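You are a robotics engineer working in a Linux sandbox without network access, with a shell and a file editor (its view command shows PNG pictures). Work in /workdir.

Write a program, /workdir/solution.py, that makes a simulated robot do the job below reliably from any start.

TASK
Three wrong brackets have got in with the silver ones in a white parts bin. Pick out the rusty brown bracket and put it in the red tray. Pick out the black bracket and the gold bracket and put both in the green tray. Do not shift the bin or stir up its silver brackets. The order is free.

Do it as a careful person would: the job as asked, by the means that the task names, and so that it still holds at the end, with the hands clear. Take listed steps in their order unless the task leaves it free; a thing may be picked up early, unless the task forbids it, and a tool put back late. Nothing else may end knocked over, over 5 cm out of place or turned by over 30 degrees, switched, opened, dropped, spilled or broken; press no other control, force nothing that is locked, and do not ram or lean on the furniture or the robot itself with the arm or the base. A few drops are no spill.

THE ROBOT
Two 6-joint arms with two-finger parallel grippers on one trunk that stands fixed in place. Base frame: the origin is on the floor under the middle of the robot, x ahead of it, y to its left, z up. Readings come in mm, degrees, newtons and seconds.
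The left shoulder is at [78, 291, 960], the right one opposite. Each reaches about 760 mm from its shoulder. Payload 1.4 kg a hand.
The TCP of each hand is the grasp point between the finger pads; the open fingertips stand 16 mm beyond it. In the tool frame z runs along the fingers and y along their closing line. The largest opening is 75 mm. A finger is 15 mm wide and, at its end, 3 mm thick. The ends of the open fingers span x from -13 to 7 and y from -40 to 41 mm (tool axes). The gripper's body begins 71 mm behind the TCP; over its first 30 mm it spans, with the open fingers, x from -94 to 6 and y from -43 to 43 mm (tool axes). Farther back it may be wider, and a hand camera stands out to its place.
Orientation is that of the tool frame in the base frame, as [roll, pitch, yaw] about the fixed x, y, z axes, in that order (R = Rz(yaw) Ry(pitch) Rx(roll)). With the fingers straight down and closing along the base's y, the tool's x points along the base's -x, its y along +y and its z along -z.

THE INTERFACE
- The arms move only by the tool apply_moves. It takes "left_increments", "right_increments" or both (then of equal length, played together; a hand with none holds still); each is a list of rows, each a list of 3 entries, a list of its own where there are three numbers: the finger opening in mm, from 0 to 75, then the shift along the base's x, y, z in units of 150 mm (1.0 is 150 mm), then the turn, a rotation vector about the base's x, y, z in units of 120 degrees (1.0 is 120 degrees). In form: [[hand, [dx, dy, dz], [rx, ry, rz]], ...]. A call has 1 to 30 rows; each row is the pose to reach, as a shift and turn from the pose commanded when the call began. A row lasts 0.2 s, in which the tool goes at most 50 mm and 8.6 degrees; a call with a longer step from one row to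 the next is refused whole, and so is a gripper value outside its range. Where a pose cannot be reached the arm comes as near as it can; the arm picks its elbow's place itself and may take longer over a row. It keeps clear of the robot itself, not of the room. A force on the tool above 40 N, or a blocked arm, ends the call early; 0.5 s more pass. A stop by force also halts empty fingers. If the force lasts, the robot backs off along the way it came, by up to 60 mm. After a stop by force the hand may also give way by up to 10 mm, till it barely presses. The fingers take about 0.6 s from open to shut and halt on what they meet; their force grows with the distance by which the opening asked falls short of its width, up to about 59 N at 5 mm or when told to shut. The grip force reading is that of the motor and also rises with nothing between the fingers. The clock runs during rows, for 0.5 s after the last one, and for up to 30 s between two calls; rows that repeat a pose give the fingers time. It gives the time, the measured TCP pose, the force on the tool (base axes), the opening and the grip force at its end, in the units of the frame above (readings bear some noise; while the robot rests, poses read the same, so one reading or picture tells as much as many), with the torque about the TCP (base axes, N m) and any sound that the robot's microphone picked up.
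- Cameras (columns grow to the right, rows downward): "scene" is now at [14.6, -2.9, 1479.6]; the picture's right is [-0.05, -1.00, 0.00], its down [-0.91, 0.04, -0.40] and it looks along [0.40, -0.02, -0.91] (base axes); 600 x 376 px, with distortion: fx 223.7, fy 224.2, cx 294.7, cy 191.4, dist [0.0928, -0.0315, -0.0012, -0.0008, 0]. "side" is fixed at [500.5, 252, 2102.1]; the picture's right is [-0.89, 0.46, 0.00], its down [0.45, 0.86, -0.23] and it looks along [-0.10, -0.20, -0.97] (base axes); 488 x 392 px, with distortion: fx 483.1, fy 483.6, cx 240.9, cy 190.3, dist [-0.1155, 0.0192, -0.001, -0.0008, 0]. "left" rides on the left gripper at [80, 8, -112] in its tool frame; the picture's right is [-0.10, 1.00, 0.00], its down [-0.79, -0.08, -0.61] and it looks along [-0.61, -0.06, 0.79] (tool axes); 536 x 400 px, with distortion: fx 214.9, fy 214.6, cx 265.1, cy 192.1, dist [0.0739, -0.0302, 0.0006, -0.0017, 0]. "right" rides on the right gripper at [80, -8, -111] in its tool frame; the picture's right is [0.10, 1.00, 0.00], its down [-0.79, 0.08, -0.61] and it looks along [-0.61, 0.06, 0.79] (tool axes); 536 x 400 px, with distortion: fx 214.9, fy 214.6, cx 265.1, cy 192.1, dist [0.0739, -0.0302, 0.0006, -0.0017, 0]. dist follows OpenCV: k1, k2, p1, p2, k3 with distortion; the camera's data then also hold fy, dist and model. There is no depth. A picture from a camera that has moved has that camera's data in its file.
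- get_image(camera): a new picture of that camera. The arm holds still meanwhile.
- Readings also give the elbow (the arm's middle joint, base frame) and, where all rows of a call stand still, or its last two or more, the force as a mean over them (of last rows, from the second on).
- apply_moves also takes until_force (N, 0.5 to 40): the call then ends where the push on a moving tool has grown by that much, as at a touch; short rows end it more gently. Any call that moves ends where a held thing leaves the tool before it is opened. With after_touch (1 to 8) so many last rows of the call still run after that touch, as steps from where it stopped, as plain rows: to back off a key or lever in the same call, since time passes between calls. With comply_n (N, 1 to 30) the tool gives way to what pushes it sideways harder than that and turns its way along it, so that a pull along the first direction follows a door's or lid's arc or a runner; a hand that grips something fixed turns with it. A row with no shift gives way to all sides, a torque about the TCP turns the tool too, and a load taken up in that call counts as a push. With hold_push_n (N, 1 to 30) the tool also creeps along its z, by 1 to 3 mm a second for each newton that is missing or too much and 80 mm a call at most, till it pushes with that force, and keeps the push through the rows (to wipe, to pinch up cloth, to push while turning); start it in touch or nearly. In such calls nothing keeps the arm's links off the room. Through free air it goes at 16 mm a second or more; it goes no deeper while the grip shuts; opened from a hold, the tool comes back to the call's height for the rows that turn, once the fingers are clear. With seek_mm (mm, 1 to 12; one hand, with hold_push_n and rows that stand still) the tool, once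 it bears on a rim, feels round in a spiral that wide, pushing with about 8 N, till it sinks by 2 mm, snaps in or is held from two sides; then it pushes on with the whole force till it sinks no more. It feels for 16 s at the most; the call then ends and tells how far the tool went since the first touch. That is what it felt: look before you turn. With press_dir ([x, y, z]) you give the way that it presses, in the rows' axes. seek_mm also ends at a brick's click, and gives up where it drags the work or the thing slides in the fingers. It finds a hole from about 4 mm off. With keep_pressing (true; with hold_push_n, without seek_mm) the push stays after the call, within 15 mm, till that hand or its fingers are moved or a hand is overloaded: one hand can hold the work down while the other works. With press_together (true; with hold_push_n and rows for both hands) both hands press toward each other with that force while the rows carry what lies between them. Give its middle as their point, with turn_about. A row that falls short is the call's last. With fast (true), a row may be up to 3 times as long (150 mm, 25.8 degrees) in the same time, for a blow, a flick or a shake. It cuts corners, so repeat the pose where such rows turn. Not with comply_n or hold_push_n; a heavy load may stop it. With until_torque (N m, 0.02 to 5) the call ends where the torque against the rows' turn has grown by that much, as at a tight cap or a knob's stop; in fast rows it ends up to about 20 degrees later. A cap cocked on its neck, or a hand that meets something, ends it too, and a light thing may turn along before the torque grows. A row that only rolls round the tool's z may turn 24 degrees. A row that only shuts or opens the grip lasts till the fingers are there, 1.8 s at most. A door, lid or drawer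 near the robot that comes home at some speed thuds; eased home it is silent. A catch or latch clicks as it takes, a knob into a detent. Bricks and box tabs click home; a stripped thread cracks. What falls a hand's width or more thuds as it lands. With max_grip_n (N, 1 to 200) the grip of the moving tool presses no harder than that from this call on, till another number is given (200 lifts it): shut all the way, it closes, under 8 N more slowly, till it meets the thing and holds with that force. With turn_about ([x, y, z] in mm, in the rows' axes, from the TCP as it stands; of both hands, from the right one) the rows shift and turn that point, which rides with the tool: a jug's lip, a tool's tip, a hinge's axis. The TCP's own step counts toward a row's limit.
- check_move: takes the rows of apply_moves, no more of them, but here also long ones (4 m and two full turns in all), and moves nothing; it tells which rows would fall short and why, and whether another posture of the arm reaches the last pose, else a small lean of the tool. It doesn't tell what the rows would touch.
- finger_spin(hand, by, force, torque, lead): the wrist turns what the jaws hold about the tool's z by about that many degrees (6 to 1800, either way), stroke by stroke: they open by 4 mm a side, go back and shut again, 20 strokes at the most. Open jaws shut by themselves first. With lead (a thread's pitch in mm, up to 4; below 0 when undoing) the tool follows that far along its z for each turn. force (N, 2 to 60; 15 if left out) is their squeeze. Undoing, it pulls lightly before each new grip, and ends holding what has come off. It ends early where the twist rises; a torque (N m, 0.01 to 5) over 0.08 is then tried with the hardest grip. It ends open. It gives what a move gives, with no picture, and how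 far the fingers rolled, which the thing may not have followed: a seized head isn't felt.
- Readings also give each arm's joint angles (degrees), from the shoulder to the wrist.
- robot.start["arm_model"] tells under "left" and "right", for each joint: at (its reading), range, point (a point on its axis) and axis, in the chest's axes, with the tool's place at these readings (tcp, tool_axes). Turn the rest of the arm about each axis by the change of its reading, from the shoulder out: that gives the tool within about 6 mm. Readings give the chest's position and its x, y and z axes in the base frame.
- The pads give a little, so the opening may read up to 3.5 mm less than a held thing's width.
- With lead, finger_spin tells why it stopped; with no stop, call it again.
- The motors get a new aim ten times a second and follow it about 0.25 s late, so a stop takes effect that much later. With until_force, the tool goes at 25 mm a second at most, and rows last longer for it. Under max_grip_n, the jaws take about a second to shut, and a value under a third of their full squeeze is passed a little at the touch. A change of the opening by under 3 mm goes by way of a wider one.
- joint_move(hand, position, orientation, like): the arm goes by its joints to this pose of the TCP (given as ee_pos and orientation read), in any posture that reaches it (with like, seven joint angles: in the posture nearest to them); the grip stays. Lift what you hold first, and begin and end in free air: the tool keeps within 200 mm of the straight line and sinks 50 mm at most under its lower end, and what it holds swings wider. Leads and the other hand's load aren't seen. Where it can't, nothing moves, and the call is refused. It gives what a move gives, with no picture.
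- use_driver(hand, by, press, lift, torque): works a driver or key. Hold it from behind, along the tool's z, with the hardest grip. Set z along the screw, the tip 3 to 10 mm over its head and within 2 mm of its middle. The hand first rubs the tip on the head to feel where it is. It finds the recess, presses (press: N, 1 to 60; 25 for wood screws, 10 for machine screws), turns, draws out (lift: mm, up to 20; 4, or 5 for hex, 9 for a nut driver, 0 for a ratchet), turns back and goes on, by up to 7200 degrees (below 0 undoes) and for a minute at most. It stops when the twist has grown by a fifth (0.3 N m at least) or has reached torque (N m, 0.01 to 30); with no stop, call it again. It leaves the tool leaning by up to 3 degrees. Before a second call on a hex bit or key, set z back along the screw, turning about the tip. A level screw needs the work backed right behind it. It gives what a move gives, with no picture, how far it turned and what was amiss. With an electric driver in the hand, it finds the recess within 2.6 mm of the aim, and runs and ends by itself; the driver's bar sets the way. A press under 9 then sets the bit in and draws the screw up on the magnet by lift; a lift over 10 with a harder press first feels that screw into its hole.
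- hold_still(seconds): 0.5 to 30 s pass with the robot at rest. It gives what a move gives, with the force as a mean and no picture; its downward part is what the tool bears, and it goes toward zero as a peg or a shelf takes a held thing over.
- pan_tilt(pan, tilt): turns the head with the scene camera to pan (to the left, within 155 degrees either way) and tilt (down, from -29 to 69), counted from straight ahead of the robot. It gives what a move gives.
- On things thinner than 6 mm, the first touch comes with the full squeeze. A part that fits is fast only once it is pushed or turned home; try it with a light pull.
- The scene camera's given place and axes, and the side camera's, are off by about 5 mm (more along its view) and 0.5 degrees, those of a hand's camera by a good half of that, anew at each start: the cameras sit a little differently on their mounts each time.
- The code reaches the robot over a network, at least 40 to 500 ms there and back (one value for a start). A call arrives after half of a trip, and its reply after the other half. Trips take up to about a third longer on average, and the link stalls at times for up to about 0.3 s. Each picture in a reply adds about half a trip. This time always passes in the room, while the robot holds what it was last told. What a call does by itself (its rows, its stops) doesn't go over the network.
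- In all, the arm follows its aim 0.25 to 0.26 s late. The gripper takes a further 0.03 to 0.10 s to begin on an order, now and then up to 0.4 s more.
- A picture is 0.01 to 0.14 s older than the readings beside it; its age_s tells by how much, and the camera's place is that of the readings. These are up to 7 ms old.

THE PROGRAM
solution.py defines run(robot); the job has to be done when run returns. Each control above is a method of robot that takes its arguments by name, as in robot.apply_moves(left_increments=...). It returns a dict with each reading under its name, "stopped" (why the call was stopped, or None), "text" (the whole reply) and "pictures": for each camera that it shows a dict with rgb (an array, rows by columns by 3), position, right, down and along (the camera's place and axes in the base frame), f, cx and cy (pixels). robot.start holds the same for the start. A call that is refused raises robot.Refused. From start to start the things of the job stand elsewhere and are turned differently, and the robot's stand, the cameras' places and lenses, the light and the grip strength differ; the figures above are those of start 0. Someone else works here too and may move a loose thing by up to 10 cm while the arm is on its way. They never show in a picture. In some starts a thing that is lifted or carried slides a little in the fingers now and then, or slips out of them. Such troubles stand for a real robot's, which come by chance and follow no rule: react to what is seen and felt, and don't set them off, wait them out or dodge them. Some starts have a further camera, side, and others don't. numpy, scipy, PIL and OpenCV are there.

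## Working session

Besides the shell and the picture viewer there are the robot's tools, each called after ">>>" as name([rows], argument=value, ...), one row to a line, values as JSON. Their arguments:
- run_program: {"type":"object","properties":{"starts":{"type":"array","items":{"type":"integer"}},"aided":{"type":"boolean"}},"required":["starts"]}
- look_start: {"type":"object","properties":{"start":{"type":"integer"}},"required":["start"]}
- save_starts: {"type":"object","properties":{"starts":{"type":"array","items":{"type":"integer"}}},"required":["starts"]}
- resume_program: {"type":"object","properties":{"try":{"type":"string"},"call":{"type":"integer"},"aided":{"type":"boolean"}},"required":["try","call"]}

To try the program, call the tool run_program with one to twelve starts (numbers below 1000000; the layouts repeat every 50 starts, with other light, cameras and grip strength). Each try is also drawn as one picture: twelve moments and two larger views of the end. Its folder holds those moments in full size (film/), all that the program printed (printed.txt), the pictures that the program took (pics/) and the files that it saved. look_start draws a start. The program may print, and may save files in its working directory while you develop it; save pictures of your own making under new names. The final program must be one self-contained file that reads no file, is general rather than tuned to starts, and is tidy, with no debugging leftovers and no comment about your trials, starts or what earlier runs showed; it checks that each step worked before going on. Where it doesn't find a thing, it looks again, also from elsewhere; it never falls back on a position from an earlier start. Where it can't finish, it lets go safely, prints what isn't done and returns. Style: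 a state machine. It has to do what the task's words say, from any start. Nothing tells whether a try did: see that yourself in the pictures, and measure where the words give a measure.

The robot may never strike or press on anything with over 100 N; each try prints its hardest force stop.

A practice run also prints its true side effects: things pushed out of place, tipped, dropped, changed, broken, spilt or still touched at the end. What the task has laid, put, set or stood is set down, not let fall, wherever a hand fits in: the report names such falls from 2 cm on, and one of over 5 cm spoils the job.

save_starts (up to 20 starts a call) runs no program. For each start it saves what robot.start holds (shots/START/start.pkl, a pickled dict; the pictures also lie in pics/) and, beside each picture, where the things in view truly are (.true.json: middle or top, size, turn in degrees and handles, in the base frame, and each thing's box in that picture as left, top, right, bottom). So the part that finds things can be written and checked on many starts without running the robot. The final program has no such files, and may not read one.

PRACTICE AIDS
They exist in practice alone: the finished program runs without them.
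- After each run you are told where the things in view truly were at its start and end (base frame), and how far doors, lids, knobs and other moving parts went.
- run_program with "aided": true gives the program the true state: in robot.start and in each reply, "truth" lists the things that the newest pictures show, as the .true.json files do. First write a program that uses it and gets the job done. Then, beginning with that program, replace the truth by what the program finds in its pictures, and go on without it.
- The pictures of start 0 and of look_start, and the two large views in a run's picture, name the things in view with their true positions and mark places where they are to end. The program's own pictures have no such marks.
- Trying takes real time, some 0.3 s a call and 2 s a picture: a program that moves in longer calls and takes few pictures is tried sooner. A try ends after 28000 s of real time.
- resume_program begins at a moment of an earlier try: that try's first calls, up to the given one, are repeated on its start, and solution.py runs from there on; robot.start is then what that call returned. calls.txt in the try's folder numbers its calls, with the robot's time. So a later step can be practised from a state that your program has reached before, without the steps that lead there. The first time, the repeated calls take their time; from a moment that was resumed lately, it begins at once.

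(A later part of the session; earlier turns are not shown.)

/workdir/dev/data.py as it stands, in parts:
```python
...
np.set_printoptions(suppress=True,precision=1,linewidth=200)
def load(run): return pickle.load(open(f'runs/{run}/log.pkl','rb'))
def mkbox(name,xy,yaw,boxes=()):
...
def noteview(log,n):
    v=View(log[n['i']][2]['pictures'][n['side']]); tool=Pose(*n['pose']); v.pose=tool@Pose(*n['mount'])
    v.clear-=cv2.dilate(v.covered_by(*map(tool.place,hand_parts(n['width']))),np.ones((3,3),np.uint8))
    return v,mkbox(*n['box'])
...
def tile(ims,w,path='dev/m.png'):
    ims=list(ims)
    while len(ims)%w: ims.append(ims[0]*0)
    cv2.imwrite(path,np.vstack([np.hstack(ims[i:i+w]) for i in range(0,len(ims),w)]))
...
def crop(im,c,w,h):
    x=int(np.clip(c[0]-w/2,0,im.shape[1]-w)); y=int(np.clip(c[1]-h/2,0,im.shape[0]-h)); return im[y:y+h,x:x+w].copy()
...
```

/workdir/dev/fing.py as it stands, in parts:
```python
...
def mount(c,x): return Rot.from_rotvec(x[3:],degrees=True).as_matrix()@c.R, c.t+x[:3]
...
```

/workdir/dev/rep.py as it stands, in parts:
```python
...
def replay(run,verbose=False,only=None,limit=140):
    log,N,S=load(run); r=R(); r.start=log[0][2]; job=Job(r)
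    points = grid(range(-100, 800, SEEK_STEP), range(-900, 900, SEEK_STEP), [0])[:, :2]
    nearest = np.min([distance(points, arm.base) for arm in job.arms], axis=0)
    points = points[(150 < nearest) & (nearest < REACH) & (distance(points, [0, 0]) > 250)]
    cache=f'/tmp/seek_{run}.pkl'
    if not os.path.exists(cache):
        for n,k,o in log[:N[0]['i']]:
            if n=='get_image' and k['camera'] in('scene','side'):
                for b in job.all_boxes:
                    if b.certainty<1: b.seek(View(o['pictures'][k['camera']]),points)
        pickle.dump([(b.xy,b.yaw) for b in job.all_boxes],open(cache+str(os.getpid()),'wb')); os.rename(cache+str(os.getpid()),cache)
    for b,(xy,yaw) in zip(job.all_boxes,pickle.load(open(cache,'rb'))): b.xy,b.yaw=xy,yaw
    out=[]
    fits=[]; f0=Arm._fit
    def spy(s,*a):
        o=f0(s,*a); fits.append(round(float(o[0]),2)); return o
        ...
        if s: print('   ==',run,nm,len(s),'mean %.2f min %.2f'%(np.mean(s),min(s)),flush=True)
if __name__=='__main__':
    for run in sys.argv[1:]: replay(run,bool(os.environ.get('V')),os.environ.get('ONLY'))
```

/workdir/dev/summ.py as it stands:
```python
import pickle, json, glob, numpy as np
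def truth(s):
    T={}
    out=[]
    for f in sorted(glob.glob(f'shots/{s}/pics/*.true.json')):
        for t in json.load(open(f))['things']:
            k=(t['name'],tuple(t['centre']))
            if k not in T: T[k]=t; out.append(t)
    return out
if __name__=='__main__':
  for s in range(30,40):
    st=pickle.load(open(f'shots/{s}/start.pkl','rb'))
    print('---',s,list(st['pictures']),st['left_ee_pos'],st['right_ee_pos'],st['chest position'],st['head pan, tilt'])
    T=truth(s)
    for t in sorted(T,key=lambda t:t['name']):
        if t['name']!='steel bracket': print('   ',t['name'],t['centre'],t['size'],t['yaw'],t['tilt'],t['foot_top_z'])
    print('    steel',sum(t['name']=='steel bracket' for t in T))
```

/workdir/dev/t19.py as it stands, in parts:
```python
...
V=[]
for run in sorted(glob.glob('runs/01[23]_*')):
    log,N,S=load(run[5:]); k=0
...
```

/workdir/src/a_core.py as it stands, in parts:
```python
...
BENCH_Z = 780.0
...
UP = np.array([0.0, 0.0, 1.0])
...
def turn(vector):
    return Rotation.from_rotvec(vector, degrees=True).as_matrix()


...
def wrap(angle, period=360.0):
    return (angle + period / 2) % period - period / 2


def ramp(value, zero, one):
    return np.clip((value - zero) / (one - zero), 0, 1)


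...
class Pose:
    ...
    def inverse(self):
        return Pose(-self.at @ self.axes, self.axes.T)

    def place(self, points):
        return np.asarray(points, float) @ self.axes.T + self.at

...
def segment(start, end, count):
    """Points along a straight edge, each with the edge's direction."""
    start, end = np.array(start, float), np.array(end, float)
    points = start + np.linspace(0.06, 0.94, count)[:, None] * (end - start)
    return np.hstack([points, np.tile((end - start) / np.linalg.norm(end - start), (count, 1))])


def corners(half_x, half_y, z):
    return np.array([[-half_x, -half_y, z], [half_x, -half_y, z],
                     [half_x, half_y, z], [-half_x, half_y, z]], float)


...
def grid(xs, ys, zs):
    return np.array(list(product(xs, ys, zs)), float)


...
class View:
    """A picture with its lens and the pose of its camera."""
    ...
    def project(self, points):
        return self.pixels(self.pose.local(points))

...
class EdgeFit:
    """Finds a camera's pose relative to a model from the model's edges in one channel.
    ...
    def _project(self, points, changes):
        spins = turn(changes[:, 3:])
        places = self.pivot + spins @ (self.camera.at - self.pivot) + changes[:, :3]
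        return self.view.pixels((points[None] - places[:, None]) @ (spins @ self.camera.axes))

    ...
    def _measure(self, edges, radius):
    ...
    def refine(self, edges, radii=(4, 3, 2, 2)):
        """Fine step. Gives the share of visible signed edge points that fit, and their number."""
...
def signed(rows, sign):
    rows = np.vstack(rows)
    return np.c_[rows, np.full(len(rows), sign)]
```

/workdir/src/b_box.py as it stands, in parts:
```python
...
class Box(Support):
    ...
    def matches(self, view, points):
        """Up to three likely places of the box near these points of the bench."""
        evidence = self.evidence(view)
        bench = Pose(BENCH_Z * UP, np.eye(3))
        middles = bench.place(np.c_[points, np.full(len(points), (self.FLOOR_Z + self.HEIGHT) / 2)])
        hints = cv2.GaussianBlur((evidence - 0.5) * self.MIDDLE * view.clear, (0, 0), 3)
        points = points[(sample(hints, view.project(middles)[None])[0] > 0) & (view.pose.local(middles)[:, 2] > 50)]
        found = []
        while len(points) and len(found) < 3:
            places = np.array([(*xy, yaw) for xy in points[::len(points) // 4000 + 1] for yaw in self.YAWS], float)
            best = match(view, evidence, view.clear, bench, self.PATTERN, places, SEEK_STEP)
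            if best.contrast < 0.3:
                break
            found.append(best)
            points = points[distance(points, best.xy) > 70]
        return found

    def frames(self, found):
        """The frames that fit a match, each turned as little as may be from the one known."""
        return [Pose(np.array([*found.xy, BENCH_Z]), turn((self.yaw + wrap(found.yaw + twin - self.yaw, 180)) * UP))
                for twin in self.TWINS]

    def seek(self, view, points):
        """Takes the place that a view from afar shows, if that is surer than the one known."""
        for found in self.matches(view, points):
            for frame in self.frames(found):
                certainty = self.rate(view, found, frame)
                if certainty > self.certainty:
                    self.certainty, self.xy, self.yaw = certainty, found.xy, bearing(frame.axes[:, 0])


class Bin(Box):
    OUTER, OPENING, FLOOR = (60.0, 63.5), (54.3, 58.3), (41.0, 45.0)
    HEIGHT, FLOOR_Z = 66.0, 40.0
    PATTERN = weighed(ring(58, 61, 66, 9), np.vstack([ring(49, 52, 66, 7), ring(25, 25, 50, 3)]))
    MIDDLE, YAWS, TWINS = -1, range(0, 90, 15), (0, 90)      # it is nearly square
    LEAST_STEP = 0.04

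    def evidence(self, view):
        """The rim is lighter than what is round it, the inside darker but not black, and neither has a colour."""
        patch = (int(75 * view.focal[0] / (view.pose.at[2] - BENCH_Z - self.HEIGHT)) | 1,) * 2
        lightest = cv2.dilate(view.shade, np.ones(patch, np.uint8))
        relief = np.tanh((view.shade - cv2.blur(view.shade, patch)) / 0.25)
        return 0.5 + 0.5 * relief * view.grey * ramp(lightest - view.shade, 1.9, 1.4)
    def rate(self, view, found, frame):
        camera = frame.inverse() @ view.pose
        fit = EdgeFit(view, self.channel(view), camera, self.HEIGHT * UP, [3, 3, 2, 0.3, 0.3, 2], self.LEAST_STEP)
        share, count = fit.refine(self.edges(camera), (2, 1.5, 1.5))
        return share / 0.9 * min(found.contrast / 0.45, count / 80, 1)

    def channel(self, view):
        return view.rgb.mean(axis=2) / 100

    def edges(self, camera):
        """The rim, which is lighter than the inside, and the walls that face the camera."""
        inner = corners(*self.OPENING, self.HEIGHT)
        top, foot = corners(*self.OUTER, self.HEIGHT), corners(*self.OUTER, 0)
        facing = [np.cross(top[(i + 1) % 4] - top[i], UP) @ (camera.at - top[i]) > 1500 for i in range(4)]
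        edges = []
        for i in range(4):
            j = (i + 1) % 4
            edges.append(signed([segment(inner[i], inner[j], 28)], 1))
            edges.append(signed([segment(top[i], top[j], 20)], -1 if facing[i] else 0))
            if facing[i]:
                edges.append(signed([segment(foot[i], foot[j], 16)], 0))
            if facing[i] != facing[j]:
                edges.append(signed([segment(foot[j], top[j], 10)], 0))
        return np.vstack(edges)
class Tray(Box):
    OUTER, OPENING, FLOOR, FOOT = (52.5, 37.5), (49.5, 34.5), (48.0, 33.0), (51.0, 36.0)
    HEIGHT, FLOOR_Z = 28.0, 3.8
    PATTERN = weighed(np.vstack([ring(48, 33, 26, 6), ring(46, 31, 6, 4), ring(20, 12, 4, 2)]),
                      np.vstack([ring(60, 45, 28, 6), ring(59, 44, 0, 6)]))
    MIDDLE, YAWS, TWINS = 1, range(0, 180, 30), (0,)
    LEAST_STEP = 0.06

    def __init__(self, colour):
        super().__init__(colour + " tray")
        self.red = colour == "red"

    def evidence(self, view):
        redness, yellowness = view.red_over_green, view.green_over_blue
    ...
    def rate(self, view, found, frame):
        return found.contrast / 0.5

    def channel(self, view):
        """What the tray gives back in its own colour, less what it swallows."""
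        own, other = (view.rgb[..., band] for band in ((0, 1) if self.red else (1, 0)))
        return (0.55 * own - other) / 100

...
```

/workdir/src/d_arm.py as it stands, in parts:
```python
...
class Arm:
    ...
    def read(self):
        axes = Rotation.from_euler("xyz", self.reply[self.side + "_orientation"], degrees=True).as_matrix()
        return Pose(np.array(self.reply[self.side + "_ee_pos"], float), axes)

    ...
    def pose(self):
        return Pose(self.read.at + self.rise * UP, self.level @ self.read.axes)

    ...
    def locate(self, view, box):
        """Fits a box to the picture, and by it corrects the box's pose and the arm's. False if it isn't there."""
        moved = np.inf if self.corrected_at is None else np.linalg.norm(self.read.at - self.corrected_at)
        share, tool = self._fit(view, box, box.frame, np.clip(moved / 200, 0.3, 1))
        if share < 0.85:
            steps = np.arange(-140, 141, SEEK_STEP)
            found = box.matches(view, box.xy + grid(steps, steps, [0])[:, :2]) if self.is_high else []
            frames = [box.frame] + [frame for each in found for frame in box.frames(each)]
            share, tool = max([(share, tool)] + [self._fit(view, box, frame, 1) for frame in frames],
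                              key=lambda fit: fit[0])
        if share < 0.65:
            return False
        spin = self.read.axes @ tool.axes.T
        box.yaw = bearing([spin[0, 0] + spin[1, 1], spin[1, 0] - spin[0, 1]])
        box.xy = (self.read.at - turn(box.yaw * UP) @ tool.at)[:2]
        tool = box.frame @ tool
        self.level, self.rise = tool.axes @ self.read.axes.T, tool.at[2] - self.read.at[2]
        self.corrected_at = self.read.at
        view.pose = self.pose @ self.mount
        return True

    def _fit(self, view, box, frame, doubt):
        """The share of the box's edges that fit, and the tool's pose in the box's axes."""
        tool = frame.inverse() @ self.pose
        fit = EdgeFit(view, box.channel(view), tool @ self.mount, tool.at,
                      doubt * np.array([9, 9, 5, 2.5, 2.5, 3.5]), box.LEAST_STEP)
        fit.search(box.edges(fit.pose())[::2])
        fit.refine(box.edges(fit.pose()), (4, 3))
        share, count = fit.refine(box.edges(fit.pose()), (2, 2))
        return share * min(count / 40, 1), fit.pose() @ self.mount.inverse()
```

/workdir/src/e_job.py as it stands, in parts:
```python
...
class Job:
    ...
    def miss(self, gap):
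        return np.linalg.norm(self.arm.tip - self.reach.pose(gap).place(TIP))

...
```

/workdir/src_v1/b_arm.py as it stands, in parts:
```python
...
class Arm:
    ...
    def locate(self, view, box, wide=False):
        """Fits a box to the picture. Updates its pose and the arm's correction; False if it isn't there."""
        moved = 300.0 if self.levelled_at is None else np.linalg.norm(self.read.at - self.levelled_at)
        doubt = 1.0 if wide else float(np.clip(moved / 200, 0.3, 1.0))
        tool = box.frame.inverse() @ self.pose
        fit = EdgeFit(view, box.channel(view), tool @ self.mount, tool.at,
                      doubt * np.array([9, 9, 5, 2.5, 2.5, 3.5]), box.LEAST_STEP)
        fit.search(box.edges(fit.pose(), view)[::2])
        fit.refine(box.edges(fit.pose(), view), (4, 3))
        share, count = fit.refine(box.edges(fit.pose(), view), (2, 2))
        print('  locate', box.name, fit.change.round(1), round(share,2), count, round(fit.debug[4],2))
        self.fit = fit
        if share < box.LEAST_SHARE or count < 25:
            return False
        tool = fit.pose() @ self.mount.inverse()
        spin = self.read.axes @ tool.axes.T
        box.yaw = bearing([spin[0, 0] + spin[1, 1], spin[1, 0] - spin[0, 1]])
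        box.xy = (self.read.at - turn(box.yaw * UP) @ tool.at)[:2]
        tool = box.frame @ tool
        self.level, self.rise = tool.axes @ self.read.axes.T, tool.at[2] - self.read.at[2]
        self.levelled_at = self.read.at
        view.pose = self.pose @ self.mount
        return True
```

```bash
cd /workdir; export PYTHONPATH=$PYTHONPATH:dev; python - <<'E'
s=open('src/b_box.py').read()
i=s.index('    def channel(self, view):\n        """What the tray'); 
s=s[:i]+'''    def channel(self, view):
        """The light in the tray's own colour; 0 for dark things of no colour, and less for bright ones."""
        own, other = (view.rgb[..., band] for band in ((0, 1) if self.red else (1, 0)))
        return (np.minimum(3 * (own - other), own - 15) - np.maximum(other - 100, 0)) / 100

    def edges(self, camera):
        """The rim's inner edge, and the outline: the foot of the walls that face the camera, the top of the others."""
        inner = corners(*self.OPENING, self.HEIGHT)
        top, foot = corners(*self.OUTER, self.HEIGHT), corners(*self.FOOT, 0)
        edges = []
        for i in range(4):
            j = (i + 1) % 4
            facing = np.cross(top[j] - top[i], top[i] - foot[i]) @ (camera.at - top[i]) > 0
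            for outline, sign in ((inner, 1), (foot if facing else top, -1)):
                edges.append(signed([segment(outline[i], outline[j], 24)[1:-1]], sign))
        return np.vstack(edges)
'''
s=s.replace("(52.5, 37.5), (49.5, 34.5), (48.0, 33.0)","(52.5, 37.5), (50.0, 35.0), (48.0, 33.0)")
s=s.replace('''    def frames(self, found):
        """The frames that fit a match, each turned as little as may be from the one known."""
        return [Pose(np.array([*found.xy, BENCH_Z]), turn((self.yaw + wrap(found.yaw + twin - self.yaw, 180)) * UP))
                for twin in self.TWINS]
''','''    def frame_of(self, found):
        """The frame of a match that is turned least from the one known."""
        return Pose(np.array([*found.xy, BENCH_Z]), turn((self.yaw + wrap(found.yaw - self.yaw, self.PERIOD)) * UP))
''')
s=s.replace('''            for frame in self.frames(found):
                certainty = self.rate(view, found, frame)
''','''            for twin in range(0, 180, self.PERIOD):
                frame = self.frame_of(found) @ Pose(np.zeros(3), turn(twin * UP))
                certainty = self.rate(view, found, frame)
''')
s=s.replace("MIDDLE, YAWS, TWINS = -1, range(0, 90, 15), (0, 90)      # it is nearly square","MIDDLE, PERIOD = -1, 90     # it is nearly square")
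s=s.replace("MIDDLE, YAWS, TWINS = 1, range(0, 180, 30), (0,)","MIDDLE, PERIOD = 1, 180")
s=s.replace("for xy in points[::len(points) // 4000 + 1] for yaw in self.YAWS], float)","for xy in points[::len(points) // 4000 + 1] for yaw in yaws], float)")
s=s.replace("        found = []\n        while len(points)","        found, yaws = [], np.linspace(0, self.PERIOD, 6, endpoint=False)\n        while len(points)")
open('src/b_box.py','w').write(s)
s=open('src/d_arm.py').read()
s=s.replace("frames = [box.frame] + [frame for each in found for frame in box.frames(each)]","frames = [box.frame] + [box.frame_of(each) for each in found]")
s=s.replace('''        return share * min(count / 40, 1), fit.pose() @ self.mount.inverse()''','''        tool = fit.pose() @ self.mount.inverse()
        tilt = np.degrees(np.linalg.norm(tool.axes[2] - self.read.axes[2]))
        likely = ramp(tilt, 14, 8) * ramp(abs(BENCH_Z + tool.at[2] - self.read.at[2]), 35, 20)
        return share * min(count / 40, 1) * likely, tool''')
s=s.replace('"""The share of the box\'s edges that fit, and the tool\'s pose in the box\'s axes."""','"""The share of the box\'s edges that fit, less if the readings speak against it, and the tool in its axes."""')
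open('src/d_arm.py','w').write(s)
E
(python dev/rep.py 012_start0 012_start10 012_start28 013_start51 013_start52 > /tmp/a.txt 2>&1 & python dev/rep.py 013_start55 013_start65 013_start74 013_start89 > /tmp/b.txt 2>&1; wait); cat /tmp/a.txt /tmp/b.txt | grep -v "^013_start74.*green\|^013_start89.*bin" | cut -c5-190
```

```text
start0 44 l bin True [0.94] old [0.8, 0.8, 0.79, 0.92] box [446.2   8.6] -0.3 tip [-25.  -29.6   0.3] d [-0.  -1.6  5.9] lvl [3.9 1.9] -3.7 0.4s
start0 58 l bin True [0.96] old [0.78, 0.78, 0.78, 0.96, 0.14, 0.09] box [446.3   9. ] -0.3 tip [-25.4 -24.9   0.3] d [ 0.  -1.4  5.7] lvl [3.9 1.9] -3.4 0.4s
start0 72 l bin True [0.96] old [0.83, 0.83, 0.83, 0.9, 0.26, 0.2, 0.19, 0.2] box [446.    8.2] -0.2 tip [-25.5 -26.7   0.5] d [-0.2 -0.5  6.3] lvl [3.7 1.9] -3.3 0.4s
start0 86 l bin True [0.93] old [0.81, 0.81, 0.81, 0.89] box [447.1   9.8] -0.2 tip [-25.6 -26.1   1.2] d [-0.1 -1.2  6. ] lvl [3.8 1.8] -3.3 0.4s
start0 109 l green tray True [0.83, 0.82] old [1.0] box [393.1 254.9] -55.2 tip [-24.1  -3.4  14.2] d [-0.3 -0.6  0.3] lvl [1.1 3.9] -0.3 0.7s
start0 125 l bin True [0.93] old [0.76, 0.76, 0.76, 0.85, 0.05, 0.14, 0.04, 0.06] box [446.9   9.2] -0.2 tip [-27.1   2.    0.8] d [0.2 0.5 5.6] lvl [3.6 2. ] -2.4 0.5s
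start0 139 l bin True [0.91] old [0.8, 0.78, 0.8, 0.9, 0.06, 0.13, 0.46, 0.24] box [447.9  10.5] -0.1 tip [-28.    2.2   0.7] d [0.2 0.6 5.5] lvl [3.6 2. ] -2.3 0.4s
= 012_start0 bin 40 mean 0.97 min 0.90
= 012_start0 red 4 mean 0.96 min 0.93
= 012_start0 green 4 mean 0.88 min 0.83
start10 53 l bin True [0.82, 0.82] old [0.79, 0.79, 0.24, 0.39, 0.26, 0.48] box [558.1  20.1] -4.0 tip [-25.5 -27.5   0.6] d [0.1 0.2 0.1] lvl [-4.5 -0.3] 0.6 0.7s
start10 58 l green tray True [0.99] old [0.93] box [537.3 275.7] -5.6 tip [ 21.2   4.8 105.7] d [ 5.8 -0.1 -5.9] lvl [-4.3 -1.1] 3.1 0.3s
start10 60 l green tray True [0.81, 0.81] old [0.94] box [538.7 274.7] -5.7 tip [24.8  0.8 31.6] d [ 1.5 -0.  -1.1] lvl [-4.4 -1.1] 4.6 0.6s
start10 62 l green tray True [0.79, 0.8] old [0.97] box [538.5 272.4] -5.9 tip [22.4  2.5 14.4] d [-0.1  0.  -0.5] lvl [-4.5 -1.1] 4.7 0.6s
start10 81 l bin True [0.79, 0.79] old [0.72, 0.72, 0.71, 0.53, 0.35, 0.26, 0.48, 0.1] box [554.1  18.1] -4.8 tip [-26.4   0.7   1.3] d [ 0.  -0.   0.2] lvl [-3.8  0.2] 0.9 0.8s
start10 86 l green tray True [0.86] old [0.95] box [537.7 272.8] -6.0 tip [-21.5   0.2 106.3] d [ 1.8 -1.8 -5.8] lvl [-4.1 -1.6] 2.7 0.3s
start10 88 l green tray True [0.8, 0.8] old [1.0] box [536.4 269.8] -6.1 tip [-21.3   1.4  30.8] d [ 3.  -0.  -1.6] lvl [-3.8 -1.4] 3.5 0.6s
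start10 90 l green tray True [0.8, 0.8] old [1.0] box [536.8 269.5] -6.1 tip [-19.5   0.   14.1] d [ 3.   0.2 -1.5] lvl [-3.9 -1.5] 3.5 0.6s
start10 94 l green tray True [0.86] old [0.93] box [538.  270.8] -6.4 tip [-22.5  -1.3 101.4] d [ 1.9 -1.7 -5.7] lvl [-3.9 -1.7] 2.3 0.3s
= 012_start10 bin 19 mean 0.93 min 0.79
= 012_start10 red 4 mean 0.93 min 0.86
= 012_start10 green 8 mean 0.86 min 0.80
start28 49 l green tray True [0.93] old [0.8, 0.8, 0.79, 0.24] box [128.6 540.7] 58.9 tip [-25.8 -13.9 102.9] d [-1.3  5.4 -4.9] lvl [-2.5 -2. ] -1.8 0.3s
start28 72 l bin True [0.96] old [0.84, 0.8, 0.8, 0.92, 0.23, 0.08, 0.16, 0.03] box [303.6 332.1] 41.8 tip [-28.6   0.3   0.1] d [0.2 0.3 5. ] lvl [-1.6  0.4] 1.7 0.4s
start28 93 l green tray True [0.83, 0.83] old [0.94] box [126.1 542.5] 59.0 tip [18.1  1.2 35.3] d [ 0.2  0.  -0.2] lvl [-2.1 -2.6] -3.1 0.6s
start28 95 l green tray True [0.81, 0.81] old [1.0] box [125.6 542.5] 59.1 tip [19.4 -0.3 15.9] d [ 1.   0.  -0.7] lvl [-1.7 -2. ] -3.5 0.6s
start28 99 l green tray True [0.99] old [0.78, 0.86, 0.81] box [126.3 542. ] 59.3 tip [ 19.3   0.5 105. ] d [-8.   6.8 -0.4] lvl [-2.4 -2.4] -3.6 0.3s
= 012_start28 bin 20 mean 0.97 min 0.90
= 012_start28 red 4 mean 0.96 min 0.94
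= 012_start28 green 9 mean 0.92 min 0.81
start51 54 l green tray True [0.86] old [0.95] box [468.7 314.1] -45.2 tip [-15.7 -18.  105.9] d [-6.9  2.  -3.9] lvl [-0.7  4.1] -5.9 0.3s
start51 57 l green tray True [0.79, 0.79, 0.79] old [0.9] box [468.  315.5] -44.9 tip [-30.4  -6.  100.8] d [-4.4  2.4 -4.4] lvl [-1.2  5. ] -5.4 1.1s
start51 67 l green tray True [0.91] old [0.96] box [468.6 312.6] -45.2 tip [-27.2  -8.4 100.2] d [-3.4  0.2 -3.9] lvl [-0.9  4.4] -6.0 0.3s
start51 84 l green tray True [0.94] old [0.93] box [468.6 311.7] -45.2 tip [ 18.5  -2.9 103.3] d [-4.2  1.6 -1. ] lvl [-0.5  4.9] -6.9 0.3s
start51 92 l green tray True [0.95] old [0.91] box [468.3 308.4] -45.3 tip [ 23.3   4.1 101. ] d [-3.6  1.7 -0.4] lvl [-0.6  5.1] -7.6 0.3s
= 013_start51 bin 16 mean 0.96 min 0.88
= 013_start51 red 4 mean 0.98 min 0.96
= 013_start51 green 10 mean 0.91 min 0.79
start52 51 l bin True [0.8, 0.81] old [0.78, 0.77] box [493.9 -50.7] -0.7 tip [-26.8 -29.5   2. ] d [-0.2  0.1  0.1] lvl [3.7 4.7] -15.3 0.7s
start52 56 l green tray True [0.98] old [0.98] box [531.  146.8] 10.6 tip [ 18.4   1.8 105. ] d [-0.1  3.8  0.1] lvl [0.4 5.4] -14.8 0.3s
start52 60 l green tray True [0.77, 0.78] old [0.95] box [527.9 142.8] 10.8 tip [21.2 -6.1 39.1] d [ 0.4  0.4 -0.3] lvl [0.5 5.5] -13.7 0.6s
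start52 62 l green tray True [0.75, 0.75] old [1.0] box [528.4 145.2] 10.9 tip [19.6 -7.1 15.8] d [ 0.7 -0.1 -0.3] lvl [0.7 5.6] -13.5 0.6s
start52 88 l green tray True [0.92] old [0.84, 0.84, 0.84, 0.72] box [530.4 144.3] 10.6 tip [-26.9   1.9 104.3] d [-0.4 -4.  -5.1] lvl [1.2 5.2] -12.0 0.3s
start52 90 l green tray True [0.92] old [1.0] box [527.3 140.1] 10.4 tip [-20.4   0.7  31.8] d [ 3.  -0.2 -1.7] lvl [1.3 4.7] -11.6 0.3s
start52 92 l green tray True [0.85] old [1.0] box [527.9 142.8] 10.6 tip [-23.7  -2.7  11.2] d [ 3.1 -0.1 -1.1] lvl [1.6 4.5] -10.8 0.3s
start52 98 l green tray True [1.0] old [0.9] box [530.2 143.4] 10.6 tip [-24.2   1.5 102.1] d [-0.5 -3.9 -4.2] lvl [1.3 5.2] -11.9 0.3s
= 013_start52 bin 19 mean 0.94 min 0.81
= 013_start52 red 4 mean 0.96 min 0.93
= 013_start52 green 10 mean 0.89 min 0.75
start55 29 r red tray True [0.82, 0.82] old [0.94] box [ 448.6 -212.1] 32.9 tip [-3.7 -1.1 35. ] d [ 2.2 -0.2 -1.5] lvl [-0.7  0. ] 2.5 0.6s
start55 54 l bin True [0.79, 0.79] old [0.82, 0.82] box [550.9  19.1] 1.7 tip [-25.6 -27.5   1.9] d [-0.2  0.1  0.1] lvl [ 2.4 -0.5] -0.2 0.8s
start55 59 l green tray True [0.95] old [0.89] box [646.1 171.5] -33.3 tip [ 15.8  -5.6 108.6] d [-8.2  1.8  2.4] lvl [ 0.7 -1.1] 2.0 0.3s
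start55 61 l green tray True [0.8, 0.8] old [0.8, 0.74] box [644.6 174. ] -33.4 tip [13.   7.5 36. ] d [-0.1 -0.1  0.2] lvl [1.5 0.3] 0.6 0.6s
start55 63 l green tray True [0.76, 0.73] old [0.72, 0.71] box [643.  170.8] -34.3 tip [17.9 11.1 37.7] d [ 0.3  0.3 -0.4] lvl [1.5 0.3] 1.1 0.6s
start55 65 l green tray True [0.82, 0.82] old [0.76, 0.76] box [643.4 170.9] -33.8 tip [22.3  5.9 38.7] d [-0.3 -0.5  0.1] lvl [1.2 0.6] 1.3 0.6s
start55 67 l green tray True [0.75, 0.75] old [0.84, 0.84] box [644.5 171.4] -34.5 tip [18.7  4.3 17.8] d [-1.3 -1.7  0.8] lvl [1.7 0.1] 1.6 0.6s
start55 71 l green tray True [0.93] old [0.57, 0.71, 0.77, 0.84] box [644.2 170.7] -33.7 tip [ 21.    4.7 100. ] d [ 3.9 -4.9 -0.1] lvl [ 1.5 -1. ] -0.3 0.3s
start55 98 l green tray True [0.76, 0.8] old [0.9] box [644.8 170.5] -34.4 tip [-25.2  -0.2  16.9] d [-1.1  0.  -0.5] lvl [ 1.7 -1.1] 1.0 0.6s
= 013_start55 bin 19 mean 0.92 min 0.79
= 013_start55 red 4 mean 0.91 min 0.82
= 013_start55 green 11 mean 0.85 min 0.75
start65 38 l red tray True [0.99] old [0.97] box [449.8 -85.9] 65.7 tip [ -0.1   1.  104.9] d [-1.  -3.1 -0.7] lvl [3.7 2.7] -7.3 0.3s
= 013_start65 bin 19 mean 0.99 min 0.96
= 013_start65 red 5 mean 0.98 min 0.95
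= 013_start65 green 9 mean 0.96 min 0.90
start74 27 r red tray True [0.78, 0.8] old [0.88] box [ 565.5 -201.6] -10.1 tip [-1.  -0.6 33.7] d [-0.4 -0.9  0.5] lvl [0.1 0.8] -1.7 0.6s
start74 29 r red tray True [0.79, 0.82] old [0.98] box [ 566.4 -199.8] -10.0 tip [-3.7 -5.  13.7] d [-0.  -1.2  0.2] lvl [-1.5  1.1] -1.2 0.6s
= 013_start74 bin 17 mean 0.97 min 0.87
= 013_start74 red 4 mean 0.87 min 0.80
= 013_start74 green 23 mean 0.96 min 0.87
= 013_start89 bin 15 mean 0.98 min 0.91
= 013_start89 red 4 mean 0.95 min 0.91
= 013_start89 green 6 mean 0.93 min 0.87
```

```bash
cd /workdir; export PYTHONPATH=$PYTHONPATH:dev; cat > dev/t22.py <<'E'
from data import *
from summ import truth
def test(tag,start,pic,s):
    t=[t for t in truth(s%50) if 'bin' in t['name']][0]; v=View(pic); b=Bin('bin')
    c=np.array(t['centre'][:2]); pts=c+grid(range(-60,61,10),range(-60,61,10),[0])[:,:2]
    f=b.matches(v,pts)
    if not f: print(tag,'none'); return
    f=f[0]; b.yaw=t['yaw']; out=[]
    for twin in (0,90):
        fr=b.frame_of(f)@Pose(np.zeros(3),turn(twin*UP)); cam=fr.inverse()@v.pose
        fit = EdgeFit(v, b.channel(v), cam, b.HEIGHT * UP, [3, 3, 2, 0.3, 0.3, 2], b.LEAST_STEP)
        e=b.edges(cam); sh,c=fit.refine(e,(2,1.5,1.5)); marks,normals,vis,found=fit._measure(e,1.5); miss=((fit._project(e[:,:3],fit.change[None])[0]-marks)*normals).sum(1); k=found&(e[:,6]!=0)
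        out.append('%.2f rms %.2f'%(sh,np.sqrt(np.minimum(miss[k]**2,1).mean())))
    print(tag,t['size'],t['yaw'],'%.2f'%f.contrast,out)
for run in sorted(glob.glob('runs/01[23]_*')):
    log,N,S=load(run[5:]); o=[o for n,k,o in log if n=='get_image' and k['camera']=='scene'][0]
    test(run,log[0][2],o['pictures']['scene'],int(run.split('start')[1]))
for s in range(0,40):
    st=pickle.load(open(f'shots/{s}/start.pkl','rb')); test(s,st,st['pictures']['scene'],s)
E
python dev/t22.py
```

```text
runs/012_start0 [127.0, 120.0, 66.0] -90.0 0.51 ['0.64 rms 0.35', '1.00 rms 0.24']
runs/012_start10 [127.0, 120.0, 66.0] -90.0 0.56 ['0.67 rms 0.60', '1.00 rms 0.20']
runs/012_start28 [127.0, 120.0, 66.0] -45.0 0.59 ['0.75 rms 0.20', '1.00 rms 0.35']
runs/013_start51 [127.0, 120.0, 66.0] -90.0 0.57 ['0.78 rms 0.20', '1.00 rms 0.18']
runs/013_start52 [127.0, 120.0, 66.0] -90.0 0.56 ['0.58 rms 0.22', '1.00 rms 0.22']
runs/013_start55 [127.0, 120.0, 66.0] -90.0 0.55 ['0.58 rms 0.17', '1.00 rms 0.16']
runs/013_start65 [127.0, 120.0, 66.0] -90.0 0.55 ['0.70 rms 0.50', '1.00 rms 0.26']
runs/013_start74 [127.0, 120.0, 66.0] -90.0 0.54 ['0.69 rms 0.26', '1.00 rms 0.23']
runs/013_start89 [127.0, 120.0, 66.0] -135.0 0.49 ['0.58 rms 0.21', '1.00 rms 0.12']
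0 [127.0, 120.0, 66.0] -90.0 0.43 ['0.66 rms 0.23', '0.70 rms 0.37']
1 [127.0, 120.0, 66.0] -90.0 0.48 ['0.58 rms 0.18', '1.00 rms 0.09']
2 [127.0, 120.0, 66.0] -90.0 0.50 ['0.58 rms 0.36', '1.00 rms 0.21']
3 [127.0, 120.0, 66.0] -90.0 0.55 ['0.60 rms 0.20', '1.00 rms 0.16']
4 [127.0, 120.0, 66.0] -90.0 0.35 ['0.36 rms 0.69', '0.39 rms 0.69']
5 [127.0, 120.0, 66.0] -90.0 0.52 ['0.58 rms 0.29', '1.00 rms 0.27']
6 [127.0, 120.0, 66.0] -90.0 0.36 ['0.50 rms 0.67', '0.59 rms 0.21']
7 [127.0, 120.0, 66.0] -90.0 0.51 ['0.58 rms 0.17', '1.00 rms 0.16']
8 [127.0, 120.0, 66.0] -90.0 0.42 ['0.59 rms 0.30', '0.94 rms 0.25']
9 [127.0, 120.0, 66.0] -90.0 0.46 ['0.61 rms 0.48', '0.76 rms 0.44']
10 [127.0, 120.0, 66.0] -90.0 0.36 ['0.71 rms 0.56', '0.76 rms 0.33']
11 [127.0, 120.0, 66.0] -90.0 0.53 ['0.58 rms 0.19', '1.00 rms 0.11']
12 [127.0, 120.0, 66.0] -90.0 0.53 ['0.64 rms 0.45', '1.00 rms 0.14']
13 [127.0, 120.0, 66.0] -90.0 0.49 ['0.61 rms 0.18', '1.00 rms 0.21']
14 [127.0, 120.0, 66.0] -90.0 0.35 ['0.52 rms 0.22', '0.92 rms 0.34']
15 [127.0, 120.0, 66.0] -90.0 0.48 ['0.58 rms 0.27', '1.00 rms 0.24']
16 [127.0, 120.0, 66.0] -90.0 0.58 ['0.58 rms 0.30', '1.00 rms 0.14']
17 [127.0, 120.0, 66.0] -90.0 0.50 ['0.58 rms 0.26', '1.00 rms 0.20']
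18 [127.0, 120.0, 66.0] -90.0 0.42 ['0.57 rms 0.30', '0.92 rms 0.41']
19 [127.0, 120.0, 66.0] -90.0 0.52 ['0.76 rms 0.40', '1.00 rms 0.19']
20 [127.0, 120.0, 66.0] -90.0 0.36 ['0.63 rms 0.41', '0.74 rms 0.31']
21 [127.0, 120.0, 66.0] -90.0 0.59 ['0.77 rms 0.28', '1.00 rms 0.25']
22 [127.0, 120.0, 66.0] -90.0 0.52 ['0.58 rms 0.21', '1.00 rms 0.20']
23 [127.0, 120.0, 66.0] -90.0 0.48 ['0.58 rms 0.18', '1.00 rms 0.14']
24 [127.0, 120.0, 66.0] -90.0 0.37 ['0.62 rms 0.45', '0.76 rms 0.20']
25 [127.0, 120.0, 66.0] -90.0 0.52 ['0.58 rms 0.34', '1.00 rms 0.16']
26 [127.0, 120.0, 66.0] -90.0 0.59 ['0.76 rms 0.28', '1.00 rms 0.16']
27 [127.0, 120.0, 66.0] -90.0 0.51 ['0.55 rms 0.41', '0.85 rms 0.35']
28 [127.0, 120.0, 66.0] -45.0 0.52 ['0.77 rms 0.26', '0.95 rms 0.37']
29 [127.0, 120.0, 66.0] -90.0 0.50 ['0.58 rms 0.21', '1.00 rms 0.17']
30 [127.0, 120.0, 66.0] -90.0 0.32 ['0.63 rms 0.48', '0.59 rms 0.63']
31 [127.0, 120.0, 66.0] -90.0 0.43 ['0.59 rms 0.58', '0.92 rms 0.32']
32 [127.0, 120.0, 66.0] -90.0 0.52 ['0.66 rms 0.64', '1.00 rms 0.24']
33 [127.0, 120.0, 66.0] -90.0 0.39 ['0.67 rms 0.55', '0.93 rms 0.42']
34 [127.0, 120.0, 66.0] -90.0 0.53 ['0.57 rms 0.46', '1.00 rms 0.36']
35 [127.0, 120.0, 66.0] -90.0 0.53 ['0.58 rms 0.24', '1.00 rms 0.16']
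36 [127.0, 120.0, 66.0] -90.0 0.35 ['0.61 rms 0.64', '0.86 rms 0.38']
37 [127.0, 120.0, 66.0] -90.0 0.45 ['0.59 rms 0.43', '0.88 rms 0.35']
38 [127.0, 120.0, 66.0] -90.0 0.42 ['0.73 rms 0.34', '0.55 rms 0.43']
39 [127.0, 120.0, 66.0] -135.0 0.52 ['0.61 rms 0.38', '0.95 rms 0.31']
```

```bash
cd /workdir; export PYTHONPATH=$PYTHONPATH:dev; cat > dev/bset.py <<'E'
# dataset of bin views (with replayed poses) and what is in the bin
from data import *
import os
def binviews():
    out=[]
    for run in sorted(glob.glob('runs/0[1-9][0-9]_*')):
        run=run[5:]
        if int(run[:3])<12 or not os.path.exists(f'runs/{run}/log.pkl'): continue
        log,N,S=load(run)
        if os.path.exists(f'/tmp/rep_{run}.pkl'): N=pickle.load(open(f'/tmp/rep_{run}.pkl','rb'))
        for n in N:
            if n['box'][0]=='bin' and n['ok']:
                v,b=noteview(log,n); yield run,n,v,b
if __name__=='__main__':
    ims=[]
    for run,n,v,b in binviews():
        if n['width']>70:
            c=v.project(b.frame.place([-15,0,40]))*2.5
            im=crop(cv2.resize(np.clip(v.rgb[...,::-1]*1.4,0,255).astype(np.uint8),None,fx=2.5,fy=2.5,interpolation=cv2.INTER_CUBIC),c,270,230); cv2.putText(im,f"{run[9:]}:{n['i']}{n['side'][0]}",(3,14),0,0.5,(0,255,255),1); ims.append(im)
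    print(len(ims)); tile(ims[:49],7)
E
python dev/bset.py
```

```text
49
```

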